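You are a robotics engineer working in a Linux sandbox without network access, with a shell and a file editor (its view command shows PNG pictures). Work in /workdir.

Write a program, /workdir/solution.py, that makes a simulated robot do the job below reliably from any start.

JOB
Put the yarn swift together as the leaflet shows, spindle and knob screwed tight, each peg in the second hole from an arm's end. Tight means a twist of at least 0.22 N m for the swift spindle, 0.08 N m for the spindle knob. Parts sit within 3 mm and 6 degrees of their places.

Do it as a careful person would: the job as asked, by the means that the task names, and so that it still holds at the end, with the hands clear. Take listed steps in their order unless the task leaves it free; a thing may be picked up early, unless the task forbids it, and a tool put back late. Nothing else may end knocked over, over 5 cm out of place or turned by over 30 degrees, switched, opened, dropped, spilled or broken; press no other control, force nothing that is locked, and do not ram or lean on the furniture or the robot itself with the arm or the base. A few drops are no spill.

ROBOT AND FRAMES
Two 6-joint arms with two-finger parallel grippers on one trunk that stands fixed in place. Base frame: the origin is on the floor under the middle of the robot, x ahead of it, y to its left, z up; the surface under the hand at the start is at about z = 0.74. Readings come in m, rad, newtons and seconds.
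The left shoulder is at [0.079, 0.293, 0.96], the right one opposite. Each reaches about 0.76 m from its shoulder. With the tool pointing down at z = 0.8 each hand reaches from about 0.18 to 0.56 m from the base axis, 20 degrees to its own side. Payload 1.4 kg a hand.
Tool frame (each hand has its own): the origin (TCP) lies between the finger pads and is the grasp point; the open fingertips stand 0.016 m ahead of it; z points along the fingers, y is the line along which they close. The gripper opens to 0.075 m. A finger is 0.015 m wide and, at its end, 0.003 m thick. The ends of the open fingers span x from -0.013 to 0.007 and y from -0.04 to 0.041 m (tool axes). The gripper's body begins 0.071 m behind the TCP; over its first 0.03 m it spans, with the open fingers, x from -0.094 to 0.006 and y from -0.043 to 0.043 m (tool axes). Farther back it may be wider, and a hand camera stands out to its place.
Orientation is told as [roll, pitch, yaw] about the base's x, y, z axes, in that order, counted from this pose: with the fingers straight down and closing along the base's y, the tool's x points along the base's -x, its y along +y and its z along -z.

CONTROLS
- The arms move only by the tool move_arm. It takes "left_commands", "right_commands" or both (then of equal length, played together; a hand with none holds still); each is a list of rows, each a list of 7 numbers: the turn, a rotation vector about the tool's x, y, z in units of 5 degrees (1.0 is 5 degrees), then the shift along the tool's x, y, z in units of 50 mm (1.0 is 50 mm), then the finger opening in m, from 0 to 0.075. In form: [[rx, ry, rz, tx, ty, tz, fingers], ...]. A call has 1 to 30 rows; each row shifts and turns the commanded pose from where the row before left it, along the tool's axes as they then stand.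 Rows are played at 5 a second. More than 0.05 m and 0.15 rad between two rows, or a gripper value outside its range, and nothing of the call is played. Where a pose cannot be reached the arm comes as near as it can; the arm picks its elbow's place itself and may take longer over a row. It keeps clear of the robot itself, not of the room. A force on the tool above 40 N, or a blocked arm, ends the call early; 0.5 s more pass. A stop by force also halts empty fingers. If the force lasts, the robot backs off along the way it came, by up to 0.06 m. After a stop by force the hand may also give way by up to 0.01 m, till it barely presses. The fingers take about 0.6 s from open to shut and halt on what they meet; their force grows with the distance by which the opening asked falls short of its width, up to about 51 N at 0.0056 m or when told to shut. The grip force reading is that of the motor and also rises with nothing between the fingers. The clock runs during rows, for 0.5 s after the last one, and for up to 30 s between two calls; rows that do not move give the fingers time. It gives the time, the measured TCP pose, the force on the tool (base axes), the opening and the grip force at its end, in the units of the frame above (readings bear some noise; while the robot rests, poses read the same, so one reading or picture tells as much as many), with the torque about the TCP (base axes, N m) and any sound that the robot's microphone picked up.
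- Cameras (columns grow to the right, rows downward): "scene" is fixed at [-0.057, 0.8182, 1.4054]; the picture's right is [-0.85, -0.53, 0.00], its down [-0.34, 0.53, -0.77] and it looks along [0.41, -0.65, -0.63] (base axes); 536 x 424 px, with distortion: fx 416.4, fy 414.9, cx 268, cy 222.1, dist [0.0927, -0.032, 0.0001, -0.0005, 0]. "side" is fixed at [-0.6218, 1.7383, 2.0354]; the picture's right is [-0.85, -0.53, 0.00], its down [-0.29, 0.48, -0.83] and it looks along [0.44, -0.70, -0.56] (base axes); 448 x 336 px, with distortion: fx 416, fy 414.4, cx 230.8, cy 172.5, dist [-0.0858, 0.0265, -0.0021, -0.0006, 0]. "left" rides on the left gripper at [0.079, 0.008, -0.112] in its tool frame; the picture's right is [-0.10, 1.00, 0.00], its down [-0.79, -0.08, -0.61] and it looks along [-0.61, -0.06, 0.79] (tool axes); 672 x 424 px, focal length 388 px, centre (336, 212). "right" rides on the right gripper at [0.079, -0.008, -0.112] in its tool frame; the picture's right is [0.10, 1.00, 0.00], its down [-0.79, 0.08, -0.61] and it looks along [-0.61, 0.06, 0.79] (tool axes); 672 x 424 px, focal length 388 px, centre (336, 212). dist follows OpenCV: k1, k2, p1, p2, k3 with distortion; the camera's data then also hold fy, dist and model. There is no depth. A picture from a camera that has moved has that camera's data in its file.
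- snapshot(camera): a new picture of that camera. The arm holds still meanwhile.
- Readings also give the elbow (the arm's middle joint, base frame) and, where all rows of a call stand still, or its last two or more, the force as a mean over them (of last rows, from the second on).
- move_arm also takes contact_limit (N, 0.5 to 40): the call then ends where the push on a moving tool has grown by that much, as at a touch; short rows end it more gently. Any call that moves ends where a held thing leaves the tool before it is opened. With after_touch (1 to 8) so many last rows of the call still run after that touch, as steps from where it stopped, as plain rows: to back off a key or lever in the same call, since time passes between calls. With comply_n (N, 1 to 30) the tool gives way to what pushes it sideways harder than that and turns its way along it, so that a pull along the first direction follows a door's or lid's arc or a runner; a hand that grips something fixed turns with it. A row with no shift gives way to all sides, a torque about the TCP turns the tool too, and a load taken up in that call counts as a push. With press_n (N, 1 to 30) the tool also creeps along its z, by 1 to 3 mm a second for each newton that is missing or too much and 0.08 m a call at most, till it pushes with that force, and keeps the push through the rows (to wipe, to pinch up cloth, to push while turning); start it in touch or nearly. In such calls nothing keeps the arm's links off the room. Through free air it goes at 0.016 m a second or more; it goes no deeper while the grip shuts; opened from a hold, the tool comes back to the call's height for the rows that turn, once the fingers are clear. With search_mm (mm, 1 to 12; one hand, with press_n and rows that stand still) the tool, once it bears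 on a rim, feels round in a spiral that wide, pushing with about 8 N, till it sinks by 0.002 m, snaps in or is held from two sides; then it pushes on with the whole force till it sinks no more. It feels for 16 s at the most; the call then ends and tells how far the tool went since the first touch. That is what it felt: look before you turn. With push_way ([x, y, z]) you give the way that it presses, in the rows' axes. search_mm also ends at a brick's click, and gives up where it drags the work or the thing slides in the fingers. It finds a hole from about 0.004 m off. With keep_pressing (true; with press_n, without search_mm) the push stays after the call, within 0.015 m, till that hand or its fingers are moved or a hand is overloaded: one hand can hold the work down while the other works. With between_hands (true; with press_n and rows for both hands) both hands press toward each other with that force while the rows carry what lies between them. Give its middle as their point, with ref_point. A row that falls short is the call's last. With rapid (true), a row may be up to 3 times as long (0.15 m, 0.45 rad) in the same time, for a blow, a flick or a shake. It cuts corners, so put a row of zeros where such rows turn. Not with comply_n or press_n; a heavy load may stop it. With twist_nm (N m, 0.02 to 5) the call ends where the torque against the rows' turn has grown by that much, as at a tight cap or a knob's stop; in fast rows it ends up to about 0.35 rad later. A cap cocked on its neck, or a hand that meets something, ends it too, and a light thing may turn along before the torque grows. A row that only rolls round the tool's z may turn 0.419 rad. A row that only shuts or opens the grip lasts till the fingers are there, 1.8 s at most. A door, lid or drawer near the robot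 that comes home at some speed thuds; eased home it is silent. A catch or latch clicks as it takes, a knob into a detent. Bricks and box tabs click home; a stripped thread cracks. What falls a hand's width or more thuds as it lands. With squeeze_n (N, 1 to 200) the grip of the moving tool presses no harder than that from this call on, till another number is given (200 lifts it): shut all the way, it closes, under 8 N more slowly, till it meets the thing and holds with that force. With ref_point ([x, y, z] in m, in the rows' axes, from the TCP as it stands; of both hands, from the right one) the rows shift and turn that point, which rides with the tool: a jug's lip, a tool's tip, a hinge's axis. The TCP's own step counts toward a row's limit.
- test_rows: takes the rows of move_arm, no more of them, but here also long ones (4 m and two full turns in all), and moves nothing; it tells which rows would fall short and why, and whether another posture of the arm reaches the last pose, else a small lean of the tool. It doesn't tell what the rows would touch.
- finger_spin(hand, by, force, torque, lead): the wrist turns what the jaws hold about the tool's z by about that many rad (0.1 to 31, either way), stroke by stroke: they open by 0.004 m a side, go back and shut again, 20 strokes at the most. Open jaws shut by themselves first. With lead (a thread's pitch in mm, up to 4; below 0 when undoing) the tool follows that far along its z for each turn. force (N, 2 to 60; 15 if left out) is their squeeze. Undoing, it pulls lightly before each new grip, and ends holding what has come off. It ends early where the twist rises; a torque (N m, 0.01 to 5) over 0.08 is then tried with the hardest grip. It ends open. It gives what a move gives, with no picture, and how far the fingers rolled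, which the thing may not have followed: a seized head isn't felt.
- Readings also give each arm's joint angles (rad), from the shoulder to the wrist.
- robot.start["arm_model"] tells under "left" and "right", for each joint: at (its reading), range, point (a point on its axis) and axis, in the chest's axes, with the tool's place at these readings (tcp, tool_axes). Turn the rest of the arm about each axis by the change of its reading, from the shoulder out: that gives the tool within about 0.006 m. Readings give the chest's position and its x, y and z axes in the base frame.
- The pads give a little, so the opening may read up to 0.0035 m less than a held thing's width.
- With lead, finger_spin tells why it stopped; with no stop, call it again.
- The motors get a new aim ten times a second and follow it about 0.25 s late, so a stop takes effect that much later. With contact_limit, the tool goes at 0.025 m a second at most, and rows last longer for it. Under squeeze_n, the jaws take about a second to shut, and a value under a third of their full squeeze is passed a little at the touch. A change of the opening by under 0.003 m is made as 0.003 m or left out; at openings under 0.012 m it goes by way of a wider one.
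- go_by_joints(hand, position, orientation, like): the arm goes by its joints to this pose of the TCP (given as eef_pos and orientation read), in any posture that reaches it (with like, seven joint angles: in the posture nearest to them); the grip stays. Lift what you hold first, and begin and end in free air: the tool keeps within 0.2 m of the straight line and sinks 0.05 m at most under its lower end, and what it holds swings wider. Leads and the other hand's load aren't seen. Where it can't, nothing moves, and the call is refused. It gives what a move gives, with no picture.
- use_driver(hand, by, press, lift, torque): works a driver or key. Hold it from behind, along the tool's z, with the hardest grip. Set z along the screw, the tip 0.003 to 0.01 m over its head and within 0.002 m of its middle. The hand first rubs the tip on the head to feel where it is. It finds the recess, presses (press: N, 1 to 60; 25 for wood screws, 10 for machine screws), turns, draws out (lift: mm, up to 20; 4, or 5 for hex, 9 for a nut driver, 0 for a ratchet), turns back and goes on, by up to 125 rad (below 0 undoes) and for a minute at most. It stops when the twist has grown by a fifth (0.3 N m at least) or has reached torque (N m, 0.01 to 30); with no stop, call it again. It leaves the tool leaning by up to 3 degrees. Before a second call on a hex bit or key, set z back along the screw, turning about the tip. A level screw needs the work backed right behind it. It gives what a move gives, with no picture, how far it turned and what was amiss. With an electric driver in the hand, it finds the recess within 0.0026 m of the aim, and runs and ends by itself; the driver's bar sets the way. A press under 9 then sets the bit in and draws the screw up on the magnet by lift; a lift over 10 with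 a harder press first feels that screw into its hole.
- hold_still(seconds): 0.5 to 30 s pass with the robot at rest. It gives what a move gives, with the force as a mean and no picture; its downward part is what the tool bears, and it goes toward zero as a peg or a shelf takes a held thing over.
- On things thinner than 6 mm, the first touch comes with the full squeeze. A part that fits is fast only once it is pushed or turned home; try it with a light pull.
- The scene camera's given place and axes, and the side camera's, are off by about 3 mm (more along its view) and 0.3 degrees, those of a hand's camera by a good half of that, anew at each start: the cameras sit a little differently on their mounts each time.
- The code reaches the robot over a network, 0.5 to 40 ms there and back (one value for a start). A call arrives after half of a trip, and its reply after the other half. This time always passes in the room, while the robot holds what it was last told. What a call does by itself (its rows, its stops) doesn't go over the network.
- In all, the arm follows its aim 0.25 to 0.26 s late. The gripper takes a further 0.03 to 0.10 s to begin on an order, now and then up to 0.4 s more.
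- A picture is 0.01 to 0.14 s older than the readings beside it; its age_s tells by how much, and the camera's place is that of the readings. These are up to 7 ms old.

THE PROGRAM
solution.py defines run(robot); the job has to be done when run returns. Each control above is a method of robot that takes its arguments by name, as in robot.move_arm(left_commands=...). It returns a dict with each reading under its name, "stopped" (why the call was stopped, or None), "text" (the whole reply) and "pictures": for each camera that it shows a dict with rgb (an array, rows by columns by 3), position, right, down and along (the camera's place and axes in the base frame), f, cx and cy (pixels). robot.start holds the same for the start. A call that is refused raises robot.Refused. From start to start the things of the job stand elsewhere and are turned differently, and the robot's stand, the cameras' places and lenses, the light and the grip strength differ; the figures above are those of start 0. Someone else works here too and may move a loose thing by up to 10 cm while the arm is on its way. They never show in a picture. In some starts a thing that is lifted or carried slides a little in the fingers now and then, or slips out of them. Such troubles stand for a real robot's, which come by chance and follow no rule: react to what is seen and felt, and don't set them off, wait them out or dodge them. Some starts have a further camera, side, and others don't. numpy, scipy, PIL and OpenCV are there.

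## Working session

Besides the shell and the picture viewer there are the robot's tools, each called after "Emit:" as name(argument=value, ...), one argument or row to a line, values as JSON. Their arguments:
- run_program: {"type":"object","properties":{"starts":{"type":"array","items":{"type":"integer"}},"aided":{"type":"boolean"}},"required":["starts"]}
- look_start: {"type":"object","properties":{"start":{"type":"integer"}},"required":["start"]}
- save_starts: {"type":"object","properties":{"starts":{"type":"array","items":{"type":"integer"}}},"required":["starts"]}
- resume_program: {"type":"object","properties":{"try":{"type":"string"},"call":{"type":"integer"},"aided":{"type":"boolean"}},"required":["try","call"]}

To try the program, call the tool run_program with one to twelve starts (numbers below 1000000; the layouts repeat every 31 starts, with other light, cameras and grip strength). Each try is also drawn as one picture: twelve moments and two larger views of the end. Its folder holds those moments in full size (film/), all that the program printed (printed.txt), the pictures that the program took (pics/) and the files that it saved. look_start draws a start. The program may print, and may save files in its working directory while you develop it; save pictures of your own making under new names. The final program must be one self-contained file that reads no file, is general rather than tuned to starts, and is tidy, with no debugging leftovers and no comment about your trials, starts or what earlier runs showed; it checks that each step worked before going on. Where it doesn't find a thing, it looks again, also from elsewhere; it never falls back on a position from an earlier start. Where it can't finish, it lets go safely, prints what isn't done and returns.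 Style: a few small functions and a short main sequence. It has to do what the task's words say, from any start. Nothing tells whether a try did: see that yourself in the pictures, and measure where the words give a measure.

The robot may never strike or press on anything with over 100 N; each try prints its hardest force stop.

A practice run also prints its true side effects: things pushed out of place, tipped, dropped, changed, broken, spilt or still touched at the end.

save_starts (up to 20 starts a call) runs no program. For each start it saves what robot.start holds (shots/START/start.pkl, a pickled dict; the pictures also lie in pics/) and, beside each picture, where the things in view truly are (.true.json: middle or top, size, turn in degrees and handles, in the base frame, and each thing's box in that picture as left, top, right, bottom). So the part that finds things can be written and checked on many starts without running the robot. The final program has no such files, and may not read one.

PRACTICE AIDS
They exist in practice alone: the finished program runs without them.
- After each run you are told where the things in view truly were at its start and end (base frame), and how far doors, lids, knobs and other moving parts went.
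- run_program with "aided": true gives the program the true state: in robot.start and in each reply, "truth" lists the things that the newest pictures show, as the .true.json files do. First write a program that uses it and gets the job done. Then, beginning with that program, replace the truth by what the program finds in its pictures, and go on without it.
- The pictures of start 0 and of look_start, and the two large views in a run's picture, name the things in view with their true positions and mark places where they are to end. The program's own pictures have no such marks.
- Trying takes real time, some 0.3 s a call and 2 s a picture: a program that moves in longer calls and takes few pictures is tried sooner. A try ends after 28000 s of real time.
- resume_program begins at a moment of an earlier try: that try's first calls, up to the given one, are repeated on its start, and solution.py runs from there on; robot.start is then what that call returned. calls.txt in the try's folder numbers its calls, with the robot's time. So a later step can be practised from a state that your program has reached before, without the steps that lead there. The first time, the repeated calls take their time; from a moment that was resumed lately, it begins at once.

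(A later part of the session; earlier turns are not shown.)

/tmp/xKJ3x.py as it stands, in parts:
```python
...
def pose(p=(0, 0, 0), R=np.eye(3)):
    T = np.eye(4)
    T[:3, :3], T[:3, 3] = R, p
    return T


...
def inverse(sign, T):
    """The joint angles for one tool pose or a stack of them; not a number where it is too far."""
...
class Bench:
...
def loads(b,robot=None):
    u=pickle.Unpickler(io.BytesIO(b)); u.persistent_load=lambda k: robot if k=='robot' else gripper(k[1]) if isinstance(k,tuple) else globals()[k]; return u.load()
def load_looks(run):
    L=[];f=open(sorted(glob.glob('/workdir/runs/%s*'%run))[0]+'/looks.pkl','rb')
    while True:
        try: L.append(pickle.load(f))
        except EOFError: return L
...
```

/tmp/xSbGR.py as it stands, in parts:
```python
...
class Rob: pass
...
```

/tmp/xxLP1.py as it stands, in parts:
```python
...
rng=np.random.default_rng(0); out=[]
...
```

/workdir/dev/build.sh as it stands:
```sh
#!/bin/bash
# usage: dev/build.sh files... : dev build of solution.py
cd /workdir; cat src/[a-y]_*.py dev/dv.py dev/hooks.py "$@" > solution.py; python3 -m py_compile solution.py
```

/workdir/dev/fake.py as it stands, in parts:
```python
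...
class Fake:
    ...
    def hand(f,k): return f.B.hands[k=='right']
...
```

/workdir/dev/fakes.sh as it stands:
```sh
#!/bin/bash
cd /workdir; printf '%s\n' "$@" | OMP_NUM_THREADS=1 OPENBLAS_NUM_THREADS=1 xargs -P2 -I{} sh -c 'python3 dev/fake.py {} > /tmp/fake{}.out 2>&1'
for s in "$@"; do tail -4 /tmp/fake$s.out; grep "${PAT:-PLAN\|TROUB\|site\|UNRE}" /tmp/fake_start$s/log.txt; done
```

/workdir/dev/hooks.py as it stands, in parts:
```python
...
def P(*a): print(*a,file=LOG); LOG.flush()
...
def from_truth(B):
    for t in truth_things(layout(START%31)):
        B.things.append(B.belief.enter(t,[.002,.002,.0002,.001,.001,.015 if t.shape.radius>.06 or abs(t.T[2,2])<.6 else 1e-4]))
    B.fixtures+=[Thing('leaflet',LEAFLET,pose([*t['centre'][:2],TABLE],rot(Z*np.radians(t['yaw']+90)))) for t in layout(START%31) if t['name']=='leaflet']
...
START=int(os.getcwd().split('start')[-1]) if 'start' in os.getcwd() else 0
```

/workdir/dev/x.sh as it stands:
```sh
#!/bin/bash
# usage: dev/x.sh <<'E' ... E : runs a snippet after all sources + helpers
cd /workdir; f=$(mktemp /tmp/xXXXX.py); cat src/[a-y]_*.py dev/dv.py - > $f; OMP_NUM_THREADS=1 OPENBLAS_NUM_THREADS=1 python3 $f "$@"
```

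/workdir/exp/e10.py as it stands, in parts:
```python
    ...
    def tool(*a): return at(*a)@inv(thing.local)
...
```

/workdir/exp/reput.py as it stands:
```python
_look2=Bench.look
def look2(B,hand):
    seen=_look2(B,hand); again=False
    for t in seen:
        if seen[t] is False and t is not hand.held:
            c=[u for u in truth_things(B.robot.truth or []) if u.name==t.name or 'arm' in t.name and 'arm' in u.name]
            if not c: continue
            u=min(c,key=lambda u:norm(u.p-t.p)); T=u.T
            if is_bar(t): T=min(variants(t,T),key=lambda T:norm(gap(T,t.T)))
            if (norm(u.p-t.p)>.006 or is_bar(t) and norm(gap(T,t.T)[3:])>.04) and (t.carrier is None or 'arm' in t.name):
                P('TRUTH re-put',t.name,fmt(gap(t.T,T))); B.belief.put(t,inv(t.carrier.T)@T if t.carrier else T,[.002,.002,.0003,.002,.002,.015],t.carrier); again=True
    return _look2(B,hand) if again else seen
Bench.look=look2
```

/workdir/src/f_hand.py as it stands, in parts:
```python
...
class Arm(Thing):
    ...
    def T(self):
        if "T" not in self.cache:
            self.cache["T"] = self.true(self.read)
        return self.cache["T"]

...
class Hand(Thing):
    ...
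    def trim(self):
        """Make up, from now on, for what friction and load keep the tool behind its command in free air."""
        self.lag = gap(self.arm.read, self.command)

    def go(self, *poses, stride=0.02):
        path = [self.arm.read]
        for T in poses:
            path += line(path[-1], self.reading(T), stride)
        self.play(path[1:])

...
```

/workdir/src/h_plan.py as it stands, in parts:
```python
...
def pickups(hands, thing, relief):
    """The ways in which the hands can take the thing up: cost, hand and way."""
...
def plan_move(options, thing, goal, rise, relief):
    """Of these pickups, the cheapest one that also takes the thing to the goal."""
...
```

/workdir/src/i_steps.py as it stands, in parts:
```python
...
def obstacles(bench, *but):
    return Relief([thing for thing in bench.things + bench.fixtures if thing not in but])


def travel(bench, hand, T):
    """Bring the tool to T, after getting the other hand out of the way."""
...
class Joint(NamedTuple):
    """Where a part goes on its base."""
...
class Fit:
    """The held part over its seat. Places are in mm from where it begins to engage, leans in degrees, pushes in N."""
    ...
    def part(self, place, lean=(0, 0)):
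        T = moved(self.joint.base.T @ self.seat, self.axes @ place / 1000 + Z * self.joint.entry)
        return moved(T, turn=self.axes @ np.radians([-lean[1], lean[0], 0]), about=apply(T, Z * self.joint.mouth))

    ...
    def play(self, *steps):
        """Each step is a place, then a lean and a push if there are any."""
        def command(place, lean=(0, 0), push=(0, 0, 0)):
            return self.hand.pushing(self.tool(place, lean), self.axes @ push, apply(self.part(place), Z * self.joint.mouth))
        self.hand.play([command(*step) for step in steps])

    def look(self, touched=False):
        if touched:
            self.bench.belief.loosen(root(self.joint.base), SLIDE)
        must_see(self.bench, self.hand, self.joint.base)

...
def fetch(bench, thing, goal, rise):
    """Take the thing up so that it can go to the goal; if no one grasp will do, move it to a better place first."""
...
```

Emit:
run_program(
  starts=[0,8,15,17,31,39,48],
  aided=true,
)

```text
start 0: the program ran to its end; ended at 63 s after 43 calls; force stops 0; side effects: none; picture: runs/020_start0/film.png
truly, at the start (base frame, m): lower swift foot middle [0.457, 0.128, 0.752], turned -178.0 degrees; upper swift foot middle [0.398, 0.408, 0.752], turned 114.0 degrees; bearing ring middle [0.365, 0.224, 0.745], turned 70.0 degrees; swift arm middle [0.223, 0.357, 0.748], turned 88.0 degrees; swift arm middle [0.238, -0.128, 0.748], turned -103.0 degrees; yarn peg middle [0.376, -0.072, 0.805], turned -92.0 degrees; yarn peg middle [0.432, -0.074, 0.805], turned -92.0 degrees; yarn peg middle [0.374, -0.127, 0.805], turned -92.0 degrees; yarn peg middle [0.429, -0.129, 0.805], turned -92.0 degrees; swift spindle middle [0.435, -0.005, 0.795], turned -92.0 degrees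; spindle knob middle [0.522, 0.011, 0.751], turned -37.0 degrees; peg block middle [0.404, -0.058, 0.755], turned -92.0 degrees; leaflet middle [0.734, 0.13, 0.873], turned -90.0 degrees
truly, at the end (base frame, m): lower swift foot middle [0.457, 0.128, 0.752], turned -178.0 degrees; upper swift foot middle [0.398, 0.408, 0.752], turned 114.0 degrees; bearing ring middle [0.365, 0.224, 0.745], turned 70.0 degrees; swift arm middle [0.223, 0.357, 0.748], turned 88.0 degrees; swift arm middle [0.238, -0.128, 0.748], turned -103.0 degrees; yarn peg middle [0.376, -0.072, 0.805], turned -92.0 degrees; yarn peg middle [0.432, -0.074, 0.805], turned -92.0 degrees; yarn peg middle [0.374, -0.127, 0.805], turned -92.0 degrees; yarn peg middle [0.429, -0.129, 0.805], turned -92.0 degrees; swift spindle middle [0.435, -0.005, 0.795], turned -126.0 degrees; spindle knob middle [0.435, -0.005, 0.845], turned -149.0 degrees; peg block middle [0.404, -0.058, 0.755], turned -92.0 degrees; leaflet middle [0.734, 0.13, 0.873], turned -90.0 degrees; red t-shirt middle [0.395, -0.72, 0.742], its own corners (two of the hem, then the upper outer ends) [[0.177, -0.587, 0.742], [0.204, -0.887, 0.743], [0.516, -0.94, 0.743], [0.475, -0.481, 0.743]], the middle of its top edge [0.574, -0.704, 0.742], 100% lying open

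start 8: the program crashed; ended at 19 s after 13 calls; force stops 0; side effects: swift knob is still touched; picture: runs/020_start8/film.png
truly, at the start (base frame, m): lower swift foot middle [0.512, 0.233, 0.752], turned -94.0 degrees; upper swift foot middle [0.335, 0.402, 0.752], turned -83.0 degrees; bearing ring middle [0.348, 0.219, 0.745], turned 173.0 degrees; swift arm middle [0.203, 0.201, 0.748], turned 88.0 degrees; swift arm middle [0.307, -0.054, 0.748], turned -102.0 degrees; yarn peg middle [0.47, -0.195, 0.805], turned -87.0 degrees; yarn peg middle [0.525, -0.192, 0.805], turned -87.0 degrees; yarn peg middle [0.472, -0.25, 0.805], turned -87.0 degrees; yarn peg middle [0.528, -0.247, 0.805], turned -87.0 degrees; swift spindle middle [0.522, -0.122, 0.795], turned -87.0 degrees; spindle knob middle [0.445, -0.035, 0.751], turned -26.0 degrees; red t-shirt middle [0.395, -0.719, 0.742], its own corners (two of the hem, then the upper outer ends) [[0.178, -0.587, 0.742], [0.204, -0.887, 0.743], [0.516, -0.94, 0.743], [0.476, -0.481, 0.743]], the middle of its top edge [0.575, -0.704, 0.742], 100% lying open; peg block middle [0.497, -0.179, 0.755], turned -87.0 degrees
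truly, at the end (base frame, m): lower swift foot middle [0.512, 0.233, 0.752], turned -94.0 degrees; upper swift foot middle [0.335, 0.402, 0.752], turned -83.0 degrees; bearing ring middle [0.348, 0.219, 0.745], turned 173.0 degrees; swift arm middle [0.203, 0.201, 0.748], turned 88.0 degrees; swift arm middle [0.307, -0.054, 0.748], turned -102.0 degrees; yarn peg middle [0.47, -0.195, 0.805], turned -87.0 degrees; yarn peg middle [0.525, -0.192, 0.805], turned -87.0 degrees; yarn peg middle [0.472, -0.25, 0.805], turned -87.0 degrees; yarn peg middle [0.528, -0.247, 0.805], turned -87.0 degrees; swift spindle middle [0.522, -0.122, 0.795], turned -87.0 degrees; spindle knob middle [0.553, -0.105, 0.892], turned 5.0 degrees; peg block middle [0.497, -0.179, 0.755], turned -87.0 degrees; leaflet middle [0.712, 0.104, 0.873], turned -87.0 degrees
Traceback (most recent call last):
  File "solution.py", line 1446, in run
    travel(B,hand,fit.tool((0,-25,16))); fit.look(); hand.trim(); hand.go(fit.tool((0,0,10)),fit.tool((0,0,5))); fit.look(); hand.trim()
                                         ~~~~~~~~^^
  File "solution.py", line 1134, in look
    must_see(self.bench, self.hand, self.joint.base)
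    ~~~~~~~~^^^^^^^^^^^^^^^^^^^^^^^^^^^^^^^^^^^^^^^^
  File "solution.py", line 1021, in must_see
    raise Trouble(f"the {thing.name} is not where it was")
<run_path>.Trouble: the spindle is not where it was

start 15: the program ran to its end; ended at 36 s after 38 calls; force stops 0; side effects: swift knob is still touched; picture: runs/020_start15/film.png
truly, at the start (base frame, m): lower swift foot middle [0.465, 0.299, 0.752], turned 7.0 degrees; upper swift foot middle [0.467, 0.553, 0.752], turned 91.0 degrees; bearing ring middle [0.416, 0.149, 0.745], turned 109.0 degrees; swift arm middle [0.324, 0.544, 0.748], turned 115.0 degrees; swift arm middle [0.332, 0.035, 0.748], turned -92.0 degrees; yarn peg middle [0.46, -0.044, 0.805], turned -97.0 degrees; yarn peg middle [0.515, -0.051, 0.805], turned -97.0 degrees; yarn peg middle [0.453, -0.099, 0.805], turned -97.0 degrees; yarn peg middle [0.508, -0.106, 0.805], turned -97.0 degrees; swift spindle middle [0.524, 0.018, 0.795], turned -97.0 degrees; spindle knob middle [0.576, 0.153, 0.751], turned 23.0 degrees; red t-shirt middle [0.445, -0.57, 0.742], its own corners (two of the hem, then the upper outer ends) [[0.227, -0.437, 0.742], [0.254, -0.737, 0.743], [0.566, -0.79, 0.743], [0.525, -0.331, 0.743]], the middle of its top edge [0.624, -0.554, 0.742], 100% lying open; peg block middle [0.489, -0.033, 0.755], turned -97.0 degrees; leaflet middle [0.773, 0.36, 0.873], turned -92.0 degrees
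truly, at the end (base frame, m): lower swift foot middle [0.465, 0.299, 0.752], turned 7.0 degrees; upper swift foot middle [0.467, 0.553, 0.752], turned 91.0 degrees; bearing ring middle [0.416, 0.149, 0.745], turned 109.0 degrees; swift arm middle [0.324, 0.544, 0.748], turned 115.0 degrees; swift arm middle [0.332, 0.035, 0.748], turned -92.0 degrees; yarn peg middle [0.46, -0.044, 0.805], turned -97.0 degrees; yarn peg middle [0.515, -0.051, 0.805], turned -97.0 degrees; yarn peg middle [0.453, -0.099, 0.805], turned -97.0 degrees; yarn peg middle [0.508, -0.106, 0.805], turned -97.0 degrees; swift spindle middle [0.524, 0.018, 0.795], turned -97.0 degrees; spindle knob middle [0.522, 0.023, 0.852], turned 54.0 degrees; peg block middle [0.489, -0.033, 0.755], turned -97.0 degrees; red t-shirt middle [0.445, -0.57, 0.742], its own corners (two of the hem, then the upper outer ends) [[0.227, -0.437, 0.742], [0.254, -0.737, 0.743], [0.566, -0.79, 0.743], [0.525, -0.331, 0.743]], the middle of its top edge [0.624, -0.554, 0.742], 100% lying open; leaflet middle [0.773, 0.36, 0.873], turned -92.0 degrees

start 17: the program ran to its end; ended at 38 s after 38 calls; force stops 0; side effects: swift knob is still touched; picture: runs/020_start17/film.png
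truly, at the start (base frame, m): lower swift foot middle [0.332, 0.231, 0.752], turned -1.0 degrees; upper swift foot middle [0.481, 0.509, 0.752], turned 179.0 degrees; bearing ring middle [0.566, 0.32, 0.745], turned 154.0 degrees; swift arm middle [0.225, 0.497, 0.748], turned -99.0 degrees; swift arm middle [0.241, -0.016, 0.748], turned -76.0 degrees; yarn peg middle [0.383, -0.028, 0.805], turned -117.0 degrees; yarn peg middle [0.433, -0.054, 0.805], turned -117.0 degrees; yarn peg middle [0.358, -0.077, 0.805], turned -117.0 degrees; yarn peg middle [0.408, -0.103, 0.805], turned -117.0 degrees; swift spindle middle [0.465, 0.009, 0.795], turned -117.0 degrees; spindle knob middle [0.554, 0.142, 0.751], turned -9.0 degrees; red t-shirt middle [0.395, -0.619, 0.742], its own corners (two of the hem, then the upper outer ends) [[0.178, -0.487, 0.742], [0.204, -0.787, 0.743], [0.516, -0.84, 0.743], [0.476, -0.381, 0.743]], the middle of its top edge [0.574, -0.604, 0.742], 100% lying open; peg block middle [0.415, -0.027, 0.755], turned -117.0 degrees; leaflet middle [0.734, 0.23, 0.873], turned -90.0 degrees
truly, at the end (base frame, m): lower swift foot middle [0.332, 0.231, 0.752], turned -1.0 degrees; upper swift foot middle [0.481, 0.509, 0.752], turned 179.0 degrees; bearing ring middle [0.566, 0.32, 0.745], turned 154.0 degrees; swift arm middle [0.225, 0.497, 0.748], turned -99.0 degrees; swift arm middle [0.241, -0.016, 0.748], turned -76.0 degrees; yarn peg middle [0.383, -0.028, 0.805], turned -117.0 degrees; yarn peg middle [0.433, -0.054, 0.805], turned -117.0 degrees; yarn peg middle [0.358, -0.077, 0.805], turned -117.0 degrees; yarn peg middle [0.408, -0.103, 0.805], turned -117.0 degrees; swift spindle middle [0.465, 0.009, 0.795], turned -117.0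 degrees; spindle knob middle [0.461, 0.008, 0.852], turned 49.0 degrees; peg block middle [0.415, -0.028, 0.755], turned -117.0 degrees; red t-shirt middle [0.395, -0.619, 0.742], its own corners (two of the hem, then the upper outer ends) [[0.178, -0.487, 0.742], [0.204, -0.787, 0.743], [0.516, -0.84, 0.743], [0.476, -0.381, 0.743]], the middle of its top edge [0.574, -0.604, 0.742], 100% lying open; leaflet middle [0.734, 0.23, 0.873], turned -90.0 degrees

start 31: the program ran to its end; ended at 71 s after 54 calls; force stops 0; side effects: none; picture: runs/020_start31/film.png
truly, at the start (base frame, m): lower swift foot middle [0.457, 0.128, 0.752], turned -178.0 degrees; upper swift foot middle [0.398, 0.408, 0.752], turned 114.0 degrees; bearing ring middle [0.365, 0.224, 0.745], turned 70.0 degrees; swift arm middle [0.223, 0.357, 0.748], turned 88.0 degrees; swift arm middle [0.238, -0.128, 0.748], turned -103.0 degrees; yarn peg middle [0.376, -0.072, 0.805], turned -92.0 degrees; yarn peg middle [0.432, -0.074, 0.805], turned -92.0 degrees; yarn peg middle [0.374, -0.127, 0.805], turned -92.0 degrees; yarn peg middle [0.429, -0.129, 0.805], turned -92.0 degrees; swift spindle middle [0.435, -0.005, 0.795], turned -92.0 degrees; spindle knob middle [0.522, 0.011, 0.751], turned -37.0 degrees; peg block middle [0.404, -0.058, 0.755], turned -92.0 degrees; leaflet middle [0.734, 0.13, 0.873], turned -90.0 degrees
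truly, at the end (base frame, m): lower swift foot middle [0.457, 0.128, 0.752], turned -178.0 degrees; upper swift foot middle [0.398, 0.408, 0.752], turned 114.0 degrees; bearing ring middle [0.365, 0.224, 0.745], turned 70.0 degrees; swift arm middle [0.223, 0.357, 0.748], turned 88.0 degrees; swift arm middle [0.238, -0.128, 0.748], turned -103.0 degrees; yarn peg middle [0.376, -0.072, 0.805], turned -92.0 degrees; yarn peg middle [0.431, -0.074, 0.805], turned -92.0 degrees; yarn peg middle [0.373, -0.127, 0.805], turned -92.0 degrees; yarn peg middle [0.429, -0.129, 0.805], turned -92.0 degrees; swift spindle middle [0.435, -0.004, 0.795], turned -118.0 degrees; spindle knob middle [0.435, -0.004, 0.845], turned -150.0 degrees; peg block middle [0.404, -0.058, 0.755], turned -92.0 degrees; leaflet middle [0.734, 0.13, 0.873], turned -90.0 degrees; red t-shirt middle [0.395, -0.72, 0.742], its own corners (two of the hem, then the upper outer ends) [[0.177, -0.587, 0.742], [0.204, -0.887, 0.743], [0.516, -0.94, 0.743], [0.475, -0.481, 0.743]], the middle of its top edge [0.574, -0.704, 0.742], 100% lying open

start 39: the program crashed; ended at 21 s after 14 calls; force stops 0; side effects: swift knob is still touched; picture: runs/020_start39/film.png
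truly, at the start (base frame, m): lower swift foot middle [0.512, 0.233, 0.752], turned -94.0 degrees; upper swift foot middle [0.335, 0.402, 0.752], turned -83.0 degrees; bearing ring middle [0.348, 0.219, 0.745], turned 173.0 degrees; swift arm middle [0.203, 0.201, 0.748], turned 88.0 degrees; swift arm middle [0.307, -0.054, 0.748], turned -102.0 degrees; yarn peg middle [0.47, -0.195, 0.805], turned -87.0 degrees; yarn peg middle [0.525, -0.192, 0.805], turned -87.0 degrees; yarn peg middle [0.472, -0.25, 0.805], turned -87.0 degrees; yarn peg middle [0.528, -0.247, 0.805], turned -87.0 degrees; swift spindle middle [0.522, -0.122, 0.795], turned -87.0 degrees; spindle knob middle [0.445, -0.035, 0.751], turned -26.0 degrees; red t-shirt middle [0.395, -0.719, 0.742], its own corners (two of the hem, then the upper outer ends) [[0.178, -0.587, 0.742], [0.204, -0.887, 0.743], [0.516, -0.94, 0.743], [0.476, -0.481, 0.743]], the middle of its top edge [0.575, -0.704, 0.742], 100% lying open; peg block middle [0.497, -0.179, 0.755], turned -87.0 degrees; leaflet middle [0.712, 0.104, 0.873], turned -87.0 degrees
truly, at the end (base frame, m): lower swift foot middle [0.512, 0.233, 0.752], turned -94.0 degrees; upper swift foot middle [0.335, 0.402, 0.752], turned -83.0 degrees; bearing ring middle [0.348, 0.219, 0.745], turned 173.0 degrees; swift arm middle [0.203, 0.201, 0.748], turned 88.0 degrees; swift arm middle [0.307, -0.054, 0.748], turned -102.0 degrees; yarn peg middle [0.47, -0.195, 0.805], turned -87.0 degrees; yarn peg middle [0.525, -0.192, 0.805], turned -87.0 degrees; yarn peg middle [0.472, -0.25, 0.805], turned -87.0 degrees; yarn peg middle [0.528, -0.247, 0.805], turned -87.0 degrees; swift spindle middle [0.522, -0.122, 0.795], turned -87.0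 degrees; spindle knob middle [0.554, -0.104, 0.89], turned 6.0 degrees; peg block middle [0.497, -0.179, 0.755], turned -87.0 degrees; leaflet middle [0.712, 0.104, 0.873], turned -87.0 degrees
Traceback (most recent call last):
  File "solution.py", line 1446, in run
    travel(B,hand,fit.tool((0,-25,16))); fit.look(); hand.trim(); hand.go(fit.tool((0,0,10)),fit.tool((0,0,5))); fit.look(); hand.trim()
                                         ~~~~~~~~^^
  File "solution.py", line 1134, in look
    must_see(self.bench, self.hand, self.joint.base)
    ~~~~~~~~^^^^^^^^^^^^^^^^^^^^^^^^^^^^^^^^^^^^^^^^
  File "solution.py", line 1021, in must_see
    raise Trouble(f"the {thing.name} is not where it was")
<run_path>.Trouble: the spindle is not where it was

start 48: the program ran to its end; ended at 39 s after 38 calls; force stops 0; side effects: swift knob is still touched; picture: runs/020_start48/film.png
truly, at the start (base frame, m): lower swift foot middle [0.332, 0.231, 0.752], turned -1.0 degrees; upper swift foot middle [0.481, 0.509, 0.752], turned 179.0 degrees; bearing ring middle [0.566, 0.32, 0.745], turned 154.0 degrees; swift arm middle [0.225, 0.497, 0.748], turned -99.0 degrees; swift arm middle [0.241, -0.016, 0.748], turned -76.0 degrees; yarn peg middle [0.383, -0.028, 0.805], turned -117.0 degrees; yarn peg middle [0.433, -0.054, 0.805], turned -117.0 degrees; yarn peg middle [0.358, -0.077, 0.805], turned -117.0 degrees; yarn peg middle [0.408, -0.103, 0.805], turned -117.0 degrees; swift spindle middle [0.465, 0.009, 0.795], turned -117.0 degrees; spindle knob middle [0.554, 0.142, 0.751], turned -9.0 degrees; red t-shirt middle [0.395, -0.619, 0.742], its own corners (two of the hem, then the upper outer ends) [[0.178, -0.487, 0.742], [0.204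, -0.787, 0.743], [0.516, -0.84, 0.743], [0.476, -0.381, 0.743]], the middle of its top edge [0.574, -0.604, 0.742], 100% lying open; peg block middle [0.415, -0.027, 0.755], turned -117.0 degrees; leaflet middle [0.734, 0.23, 0.873], turned -90.0 degrees
truly, at the end (base frame, m): lower swift foot middle [0.332, 0.231, 0.752], turned -1.0 degrees; upper swift foot middle [0.481, 0.509, 0.752], turned 179.0 degrees; bearing ring middle [0.566, 0.32, 0.745], turned 154.0 degrees; swift arm middle [0.225, 0.497, 0.748], turned -99.0 degrees; swift arm middle [0.241, -0.016, 0.748], turned -76.0 degrees; yarn peg middle [0.383, -0.028, 0.805], turned -117.0 degrees; yarn peg middle [0.433, -0.054, 0.805], turned -117.0 degrees; yarn peg middle [0.358, -0.077, 0.805], turned -117.0 degrees; yarn peg middle [0.407, -0.103, 0.805], turned -117.0 degrees; swift spindle middle [0.465, 0.009, 0.795], turned -117.0 degrees; spindle knob middle [0.46, 0.01, 0.852], turned 49.0 degrees; peg block middle [0.415, -0.028, 0.755], turned -117.0 degrees; red t-shirt middle [0.395, -0.619, 0.742], its own corners (two of the hem, then the upper outer ends) [[0.178, -0.487, 0.742], [0.204, -0.787, 0.743], [0.516, -0.84, 0.743], [0.476, -0.381, 0.743]], the middle of its top edge [0.574, -0.604, 0.742], 100% lying open; leaflet middle [0.734, 0.23, 0.873], turned -90.0 degrees
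```

```bash
cd /workdir; for d in runs/020_*; do echo == $d; grep -E ">>|^span|PLAN|TROUB|crack|thud" $d/log.txt | grep -v "turned off" | sed 's/>> //; s/  */ /g; s/peck knob 0 \[[^]]*\]/peck/' | cut -c1-100 | awk '/^ ?TRUE/{printf " %s\n",$0; next}{printf "%s;",$0}'; done
```

```text
== runs/020_start0
PLAN knob 1.3 left [6.02 0.45 0. 0.03 0. ];feel [ 0.2 7. -0.2];after [ 0. 7. -0.];  TRUE [0.6 7. 0.5] est [ 0.2 6.2 -0. ] yaws [-92.0, 30.0]
peck [-0.9 0.9 -2.7];  TRUE [ 0. 0. -2.5] est [-0.8 0.9 -2.8] yaws [-92.0, 30.0]
  TRUE [-1.4 0.1 -3.5] est [-0.4 0.6 -3.6] yaws [-92.0, 30.0]
span 3.141592653589793 angle -3.8632252872261574e-05;twist 0.04 [-2.8 1.9 0.5] 0.8599;  TRUE [-0.8 -0.6 -3.5] est [ 0. -0.1 -4.4] yaws [-100.0, -150.0]
  TRUE [ 0. 0. -3.5] est [ 0.1 -0.1 -4.2] yaws [-100.0, -150.0]
twist 0.02 [-2.6 2.2 1.8] 0.8613;  TRUE [ 0. 0. -4.5] est [ 0.1 -0.1 -4.8] yaws [-103.0, 31.0]
twist -0.01 [ 0.8 -1.2 0.8] 0.8603;  TRUE [ 0. 0. -4.5] est [ 0.1 -0. -5.3] yaws [-118.0, -149.0]
twist 0.04 [-3.8 2.1 2.2] 0.8592;  TRUE [ 0. 0. -5.5] est [ 0.1 0. -5.9] yaws [-122.0, 31.0]
twist 0.05 [ 0.3 -1. 0. ] 0.8597;  TRUE [ 0. 0. -6.5] est [ 0.1 0.1 -6.5] yaws [-126.0, -149.0]
== runs/020_start15
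PLAN knob 1.5 left [6.02 0.45 0. 0.03 0. ];feel [ 1.2 9.4 -1. ];after [ 0.2 9.4 -0.1];  TRUE [ 0.6 10.2 0.5] est [ 1.4 9.5 -0. ] yaws [-97.0, 54.0]
peck [1.7 5.4 0.4];  TRUE [3. 7.5 0.5] est [3. 7.4 0.6] yaws [-97.0, 54.0]
peck [2. 7.3 0.8];  TRUE [2.1 7.7 0.5] est [2.3 7.6 0.6] yaws [-97.0, 55.0]
peck [0.8 6.2 0.6];  TRUE [0.8 7. 0.5] est [1. 6.6 0.6] yaws [-97.0, 55.0]
peck [-0.5 6.5 0.1];  TRUE [-0.4 6.3 0.5] est [-0.6 6.1 0.3] yaws [-97.0, 54.0]
peck [-1.5 6.6 0.2];  TRUE [-1.4 6.6 0.5] est [-1.4 6.7 0.4] yaws [-97.0, 54.0]
peck [0.4 5.5 0.4];  TRUE [-0.9 4.4 0.5] est [-0.6 4.7 0.1] yaws [-97.0, 54.0]
peck [-0.5 5.4 0.4];  TRUE [-1.6 5.6 0.5] est [-1. 5.2 0.3] yaws [-97.0, 54.0]
peck [-0.8 5.6 0.1];  TRUE [-1.6 5.6 0.5] est [-1. 5.4 0.1] yaws [-97.0, 54.0]
peck [0.3 4.8 0.2];  TRUE [-0.9 4.4 0.5] est [-0. 4.4 0.1] yaws [-97.0, 54.0]
peck [-1. 4.4 0.5];  TRUE [-0.6 5.3 0.5] est [-0.9 4.8 0.3] yaws [-97.0, 54.0]
== runs/020_start17
PLAN knob 1.3 left [6.02 0.45 0. 0.03 0. ];feel [1.6 7.1 0.5];after [2. 7.1 0. ];  TRUE [-3.5 12.6 0.5] est [-2.2 13.5 -0.8] yaws [-117.0, 49.0]
peck [ 0.2 0.3 -1. ];  TRUE [-2.1 -0.8 0.5] est [ 0.1 -0.9 -1. ] yaws [-117.0, 49.0]
peck [-0.7 1.3 -1.2];  TRUE [-2.2 0.6 0.5] est [-0.4 1. -1.1] yaws [-117.0, 49.0]
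peck [-2.5 2.3 -1.6];  TRUE [-3. 2.7 0.5] est [-1. 2.5 -0.8] yaws [-117.0, 49.0]
peck [-1. 1.2 -0.6];  TRUE [-3.6 0.5 0.5] est [-1.2 0.9 -0.8] yaws [-117.0, 49.0]
peck [-0.7 1.4 -0.9];  TRUE [-2.9 1.3 0.5] est [-1. 1.3 -1. ] yaws [-117.0, 49.0]
peck [-1.7 1.7 -0.7];  TRUE [-3.6 1.9 0.5] est [-1.6 1.8 -0.7] yaws [-117.0, 49.0]
peck [-1.4 2.5 -0.9];  TRUE [-3.6 1.9 0.5] est [-1.5 2.5 -0.9] yaws [-117.0, 49.0]
peck [-1.4 2. -1.6];  TRUE [-4.3 1.2 0.5] est [-1.6 1.5 -1.6] yaws [-117.0, 49.0]
peck [-0.6 2. -1.4];  TRUE [-3.6 1.9 0.5] est [-0.9 2. -1.5] yaws [-117.0, 49.0]
peck [-0.7 1.7 -1.2];  TRUE [-3.6 1.9 0.5] est [-0.9 1.7 -1.2] yaws [-117.0, 49.0]
== runs/020_start31
PLAN knob 1.3 left [6.02 0.45 0. 0.03 0. ];feel [-0.8 5.6 -0.1];after [-0.9 5.6 -0. ];  TRUE [-0.9 5.8 0.5] est [-0.7 5.2 0. ] yaws [-92.0, 29.0]
peck [-1.4 0.6 -0.1];  TRUE [-1.3 1.5 0.5] est [-1.1 0.4 0.1] yaws [-92.0, 29.0]
peck [ 1.1 -0.2 0.2];  TRUE [-0.6 0.8 -0.5] est [-0. -0.1 -0.5] yaws [-92.0, 29.0]
peck [-1.5 0.4 -0.7];  TRUE [-0.6 0.8 0.5] est [-0.9 0.2 -0.4] yaws [-92.0, 29.0]
peck [-0. -0.6 -0. ];  TRUE [-1.4 0.1 0.5] est [-0.3 -0.1 -0.2] yaws [-92.0, 29.0]
peck [ 0.7 0.1 -0. ];  TRUE [-1.4 0.1 0.5] est [ 0.2 0.1 -0.2] yaws [-92.0, 29.0]
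peck [ 0.7 1.7 -4. ];  TRUE [-0.8 -0.6 -3.5] est [ 0.9 0.2 -3.9] yaws [-92.0, 29.0]
  TRUE [-0.8 -0.6 -3.5] est [ 0.4 0.2 -3.8] yaws [-92.0, 29.0]
span 3.141592653589793 angle -8.028062509879419e-06;twist 0.05 [-3.1 1.1 -0.1] 0.8597;  TRUE [-0.6 0.8 -3.5] est [-0. -0.1 -4.4] yaws [-101.0, -151.0]
pulled [ 1. -0.3 -0.7] 0.861;  TRUE [ 0. 0. -3.5] est [-0. -0.1 -4.3] yaws [-101.0, -151.0]
  TRUE [ 0. 0. -3.5] est [ 0.1 -0.1 -4.1] yaws [-101.0, -151.0]
twist 0.03 [-3. 1.6 1.3] 0.8616;  TRUE [ 0. 0. -4.5] est [ 0.1 -0.1 -4.7] yaws [-102.0, 30.0]
twist 0.05 [-2.9 1.1 1.4] 0.8598;  TRUE [ 0. 0. -4.5] est [ 0.1 -0.1 -5.3] yaws [-104.0, -150.0]
twist 0.0 [-3.2 2.2 2.4] 0.8587;  TRUE [ 0. 0. -5.5] est [ 0.1 -0.1 -5.9] yaws [-108.0, 30.0]
twist 0.02 [-3.1 0.8 1.4] 0.8589;  TRUE [ 0. 0. -6.5] est [ 0.1 -0. -6.4] yaws [-118.0, -150.0]
== runs/020_start39
PLAN knob 1.2 right [1.31 0.3 0. 0.03 0. ];== runs/020_start48
PLAN knob 1.3 left [6.02 0.45 0. 0.03 0. ];feel [-0.5 7.8 1.5];after [1.2 7.6 0.1];  TRUE [-1.1 9.2 0.5] est [ 0.5 9.8 -0.1] yaws [-117.0, 49.0]
peck [ 0.4 2.4 -0.3];  TRUE [-0.8 2.1 0.5] est [ 0.8 2.7 -0.2] yaws [-117.0, 49.0]
peck [0.2 3.7 0.2];  TRUE [-0.9 3.5 0.5] est [0.2 3.7 0.1] yaws [-117.0, 49.0]
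peck [ 0.1 2.9 -0.3];  TRUE [-1.5 2.8 0.5] est [ 0.2 2.8 -0.3] yaws [-117.0, 49.0]
peck [-0.3 2.8 -0.6];  TRUE [-2.2 2. 0.5] est [-0.4 2.5 -0.5] yaws [-117.0, 49.0]
peck [-1.1 1.8 -0. ];  TRUE [-2.2 2. 0.5] est [-1.1 1.9 -0. ] yaws [-117.0, 49.0]
peck [-1.5 2.2 -0.5];  TRUE [-2.2 2. 0.5] est [-1.3 2. -0.3] yaws [-117.0, 49.0]
peck [-1.9 3.5 -0.2];  TRUE [-3.7 3.4 0.5] est [-1.8 3.6 -0.2] yaws [-117.0, 49.0]
peck [-1.5 4. -0.5];  TRUE [-3.7 3.4 0.5] est [-1.5 3.7 -0.5] yaws [-117.0, 49.0]
peck [-1.7 3. -0.2];  TRUE [-3.7 3.4 0.5] est [-1.7 3.1 -0.3] yaws [-117.0, 49.0]
peck [-0.9 4.5 -0.7];  TRUE [-3. 4.1 0.5] est [-1.1 4.3 -0.7] yaws [-117.0, 49.0]
== runs/020_start8
PLAN knob 1.2 right [1.31 0.3 0. 0.03 0. ];
```

```bash
cd /workdir; head -c 900 runs/020_start15/calls.txt; echo; cat > /tmp/e.py <<'E'
for run in('020_start15','020_start48','020_start31'):
    L=load_looks(run); prev=None; print(run)
    for i,l in enumerate(L[2:16]):
        B=loads(l['state']); h=[h for h in B.hands if h.name==l['side']][0]
        qc,q=inverse(h.sign,h.command),inverse(h.sign,h.arm.read)
        print(i+2,l['n'],'cmd-read',((qc-q)*1000).round(0),'moved',((q-prev)*1000).round(0) if prev is not None else '',h.force); prev=q
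E
dev/x.sh < /tmp/e.py
```

```text
1 0.6 s snapshot
2 1.2 s snapshot
3 4.7 s move_arm
4 7.5 s move_arm
5 7.5 s snapshot
6 8.7 s move_arm
7 8.7 s snapshot
8 9.5 s move_arm
9 10.3 s move_arm
10 11.0 s move_arm
11 12.3 s move_arm
12 12.3 s snapshot
13 15.9 s move_arm
14 15.9 s snapshot
15 17.3 s move_arm
16 17.3 s snapshot
17 19.0 s move_arm
18 19.0 s snapshot
19 20.8 s move_arm
20 20.8 s snapshot
21 22.4 s move_arm
22 22.4 s snapshot
23 24.1 s move_arm
24 24.1 s snapshot
25 25.8 s move_arm
26 25.8 s snapshot
27 27.5 s move_arm
28 27.5 s snapshot
29 29.2 s move_arm
30 29.2 s snapshot
31 30.9 s move_arm
32 30.9 s snapshot
33 32.5 s move_arm
34 32.5 s snapshot
35 34.1 s move_arm
36 34.1 s snapshot
37 35.8 s move_arm
38 35.8 s snapshot

020_start15
2 5 cmd-read [ -1.   8.  -2. -11.  -0.  -6.] moved  [1.1 0.8 0.5]
3 7 cmd-read [-0.  8. -5. -7.  2. -7.] moved [ -4. 129. -53. -85.  -0.  -9.] [-1.3 -0.5  0.2]
4 12 cmd-read [ -3. -12.   3.  -2.  -2.  -4.] moved [ -3. -30. -35.  72.  -2. -10.] [ 3.2 -0.1 -0.3]
5 14 cmd-read [ 7. nan nan nan  9.  6.] moved [ 340.  245. -870.  750.  348.  911.] [-2.   0.5  1.7]
6 16 cmd-read [ -5.  52. -96.  64.   2.  -8.] moved [ -13. -180.  429. -245.  -13. -107.] [-0.6 -1.   0.4]
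7 18 cmd-read [  0.  52. -58.  45.  -3.  -2.] moved [-28. -23.  47. -14.  -9. -27.] [-0.4  0.7  1.8]
8 20 cmd-read [  3.  61. -66.  49.  -8.   2.] moved [  5.  31. -61.  35.   3.   5.] [ 0.9 -0.7  3.4]
9 22 cmd-read [  5.  73. -87.  59.  -9.   1.] moved [ 2. -3.  4.  0.  1.  5.] [ 2.6 -0.8  3.4]
10 24 cmd-read [  2.  65. -73.  48.  -7.  -1.] moved [  2.   7. -14.  11.  -3.   1.] [ 4.6 -1.8  4.1]
11 26 cmd-read [  2.  61. -66.  46.  -9.   1.] moved [ 3. -6. 13. -6.  1.  0.] [0.8 0.5 4.9]
12 28 cmd-read [ -1.  61. -64.  41.  -8.   2.] moved [ 0.  1. -1.  4. -2. -3.] [-1.   1.4  4.3]
13 30 cmd-read [  1.  66. -75.  48.  -6.   1.] moved [ -2.  14. -26.  12.  -3.   0.] [-2.2  1.8  4.1]
14 32 cmd-read [ -0.  59. -59.  37.  -6.   1.] moved [-1.  2. -5.  6. -0. -0.] [ 0.6 -0.1  3.4]
15 34 cmd-read [ -1.  53. -50.  31.  -6.  -0.] moved [-1.  3. -4.  4. -1. -1.] [-0.3 -0.5  4.4]
020_start48
2 5 cmd-read [  3.   6.   4. -14.   2.   3.] moved  [-0.8  0.2  0.6]
3 7 cmd-read [ 1. 12. -7. -2. -0.  7.] moved [  13.  106.   -4. -117.    2.   11.] [ 0.1 -0.8  1.4]
4 12 cmd-read [ 1. -9. -8.  6.  0.  2.] moved [ -2. -25. -45.  74.  -3.  21.] [-0.1  1.3 -1.2]
5 14 cmd-read [ 4. nan nan nan  3. 10.] moved [  363.   353. -1049.  1072.   396.  1317.] [-1.4  1.7 -0.4]
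6 16 cmd-read [ 4. -5. 15. -1.  5.  4.] moved [  17. -261.  514. -211.   23.   51.] [ 1.2 -2.1  0.4]
7 18 cmd-read [ 1. 22.  7.  3. -9. -0.] moved [   2.  -75.  171. -128.    4.   -6.] [ 1.8 -1.1  4.3]
8 20 cmd-read [  3.  19.   9.   5. -13.   1.] moved [  2.  45. -81.  40.   0.   3.] [ 1.1 -0.7  4.6]
9 22 cmd-read [  3.  18.  12.  -3. -13.  -1.] moved [ 0. -0. -2.  7. -2.  2.] [ 2.9 -1.5  3.8]
10 24 cmd-read [  1.  12.  21. -10. -18.  -2.] moved [  2.  11. -18.  12.   4.   1.] [0.6 0.4 3.3]
11 26 cmd-read [  1.  14.  16.  -6. -11.  -3.] moved [-2. -2.  3. -3. -7. -0.] [-1.9  2.4  2.2]
12 28 cmd-read [ -0.   8.  30. -10. -12.  -3.] moved [ 2. -1. -1. -1. -0.  0.] [ 2.1 -2.   2.7]
13 30 cmd-read [ -3.  18.  10.   2. -15.  -7.] moved [  1.  -6.  13. -10.   2.   3.] [-0.6  2.   2.3]
14 32 cmd-read [  1.  19.  10.  -2. -13.  -1.] moved [ 0. -0. -1.  6. -2. -2.] [ 2.  -1.6  5.3]
15 34 cmd-read [  1.  24.  -1.   9. -14.  -0.] moved [ -0.  -9.  18. -14.   1.  -2.] [-0.7  1.8  3.9]
020_start31
2 5 cmd-read [ 0.  5.  8. -9.  4. -2.] moved  [-0.5 -1.3  0. ]
3 7 cmd-read [-5.  9. -4.  3.  4. -6.] moved [  -5.  112.  -12. -107.    5.   -9.] [ 0.5 -0.6  1. ]
4 11 cmd-read [-6. -9. -6.  8.  2. -5.] moved [-11. -29. -35.  85.   3. -10.] [ 3.2 -1.6 -1.2]
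5 13 cmd-read [  2.  12. -29.  19.   4.   2.] moved [ 182.  134. -638.  950.  305. 1363.] [-2.   2.4 -1. ]
6 15 cmd-read [-0. -7. -8.  5.  3. -2.] moved [   2. -183.  394. -198.   -1.   -4.] [ 0.   0.9 -1.3]
7 17 cmd-read [-2. 10. -4.  7. -2. -1.] moved [ -0. -47.  92. -62.  -1.  -4.] [-1.6  1.2 -0.5]
8 19 cmd-read [-2. 11. -2.  4. -2.  1.] moved [  1.  35. -63.  34.  -0.  -2.] [-3.3  4.   0.2]
9 21 cmd-read [ 2.  8.  4.  1. -5.  2.] moved [-4.  4. -7.  3.  2. -1.] [ 1.4 -1.   0.8]
10 23 cmd-read [-4.  8.  1.  3. -5. -0.] moved [ 3. -3.  6. -3. -0.  0.] [ 0.1 -0.5 -0.5]
11 25 cmd-read [-1.  6.  7.  2. -3.  0.] moved [-3.  2. -5.  1. -2. -1.] [ 2.5 -1.   0.9]
12 27 cmd-read [-0. 10. -0.  2. -3.  2.] moved [-2.  1. -2.  2. -0. -3.] [ 1.1 -1.6  1.1]
13 29 cmd-read [-2.  1.  1.  5. -4.  0.] moved [ -1.  -1.  17. -12.  -0.  -1.] [-1.1  1.8 -0.6]
14 31 cmd-read [ -3.  11.  12.  -1. -10.  -0.] moved [ 4. -1.  4. -2.  2.  4.] [-0.8  0.5  1.4]
15 33 cmd-read [ -4.  26. -12.  18.  15.  -6.] moved [ -144.     5.    -5.     2.  -891. -3298.] [-3.1  1.1 -0.1]
```

```bash
cd /workdir; cat exp/e10.py | head -24; cat > exp/e13.py <<'E'
exec(open('/workdir/exp/reput.py').read())
def run(robot):
    B=Bench(Rob(robot)); from_truth(B); L,R=B.hands
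    B.look(L); B.look(R)
    lf=part(B,'lower foot'); c=[]
    names=['peg','peg','knob'][START//31%3]
    for t in [t for t in B.things if t.name==names]:
        rel=obstacles(B,t); op=pickups(B.hands,t,rel)
        for x in (-.08,.08):
            j=Joint(lf,pose([x,0,.012+.049-.014]),.014,-.049,True) if names=='peg' else Joint(lf,pose([x,0,.012+.0115-.014]),.014,-.0115,True)
            c.append((plan_move(op,t,j.base.T@j.seat,.03,rel)[0],len(c),t,j))
    _,_,t,j=min(c)
    for k in range(2):
        try: hand=fetch(B,t,j.base.T@j.seat,.035); break
        except Trouble as e: P('TROUBLE',e)
    fit=Fit(B,hand,j); rng=np.random.default_rng(START)
    travel(B,hand,fit.tool((0,0,22))); fit.look(); hand.trim(); hand.go(fit.tool((0,0,15)),fit.tool((0,0,8))); fit.look(); hand.trim()
    P('>> lag',(hand.lag[:3]@fit.axes*1000).round(1),hand.lag[3:].round(3),inverse(hand.sign,hand.arm.read).round(2))
    V={'old':[(.5,0,4),(.5,0,1),(.5,0,-1.5)],
       'up':[(0,0,16),(0,0,16),(0,0,10),(0,0,6),(0,0,3),(0,0,0),(0,0,-2)],
       'side':[(0,-4,16),(0,-9,16),(0,-5,11),(0,-1,7),(0,0,3),(0,0,0),(0,0,-2)],
       'wig':[(0,6,16),(0,-6,16),(0,4,11),(0,-3,7),(0,2,3),(0,-1,0),(0,0,-2)]}
    for name,rows in V.items():
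        E=[]
        for k in range(8):
            u,v=rng.uniform(-2.5,2.5,2)
            fit.play(*[[(u+a,v+b,h)] for a,b,h in rows],[(u,v,-1),(0,0),(0,0,-2)])
            E.append(fit.place-[u,v,0]); P('  land',name,round(u,1),round(v,1),E[-1].round(1),hand.force)
        P('>>',name,'mean',np.mean(E[1:],0).round(1),'sd',np.std(E[1:],0).round(2))
E
dev/build.sh exp/e13.py; PAT='>>\|PLAN' dev/fakes.sh 3 65 2>&1 | tail -22 | cut -c1-150
```

```text
exec(open('/workdir/exp/reput.py').read())
def bed(B,hand,joint):
    thing,base=hand.held,joint.base
    seat=inv(base.T)@best_variant(B,hand,base.T@joint.seat,joint.entry+0.02)
    side=(base.T@seat@inv(thing.local))[:3,1]; fwd=np.cross(side,Z)
    def at(u,v,h,tilt=0):
        T=moved(base.T@seat,(fwd*u+side*v)/1000+Z*(joint.entry+h/1000))
        return moved(T,turn=np.cross(Z,side)*np.radians(tilt if joint.male else -tilt),about=apply(T,Z*joint.mouth))
    def tool(*a): return at(*a)@inv(thing.local)
    def push(u,v,h,fu,fv,fz,tilt=0):
        T=at(u,v,h,tilt); return hand.pushing(T@inv(thing.local),fwd*fu+side*fv-Z*fz,apply(T,Z*joint.mouth))
    def where():
        d=(apply(thing.T,Z*joint.mouth)-apply(at(0,0,0),Z*joint.mouth))*1000; return np.array([d@fwd,d@side,d[2]]).round(1)
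    def fresh():
        hand.lag=np.zeros(6); hand.go(raised(hand.T,min(8-where()[2],30)/1000),stride=.01)
        hand.go(tool(0,-25*(not joint.male),14)); B.belief.loosen(root(base),SLIDE); B.look(hand); hand.go(tool(0,0,9),tool(0,0,4)); hand.trim()
    travel(B,hand,tool(0,-25*(not joint.male),18)); B.look(hand)
    fresh(); rng=np.random.default_rng(START); prev=(0,0); out=[]
    for k in range(20):
        u,v=rng.normal(0,1.1,2)
        hand.play([push(*prev,5,0,0,0),push(u,v,4,0,0,0),push(u,v,1,0,0,0),push(u,v,-1.5,0,0,0),push(u,v,-1,0,0,3)]); prev=(u,v)
        out.append(where()); P('>> peck aim',np.round([u,v],1),'at',where())
    rim=np.clip(np.percentile([o[2] for o in out],80),-1,3); P('>> rim',rim)
    for u,v in((0,0),(1.5,-1.5),(-1.5,1.5)):
3 robot 76 s, cpu 2 s
PLAN peg 1.0 right [0.   0.45 0.   0.02 0.  ]
>> lag [0. 0. 0.] [-0. -0.  0.] [ 0.94  0.84  1.11  0.74  1.55 -0.04]
>> old mean [ -9.8   0.3 -10.7] sd [0.02 0.02 0.05]
>> up mean [ -9.8   0.4 -10.7] sd [0.02 0.04 0.05]
>> side mean [ -9.8   0.4 -10.7] sd [0.03 0.05 0.05]
>> wig mean [ -9.8   0.4 -10.8] sd [0.03 0.03 0.03]
    t=time.time(); m.run(F); print(s,'robot %.0f s, cpu %.0f s'%(F.t,time.time()-t))
                   ~~~~~^^^
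  File "<string>", line 1451, in run
UnboundLocalError: cannot access local variable 'hand' where it is not associated with a value
PLAN knob inf None None
PLAN knob inf None None
```

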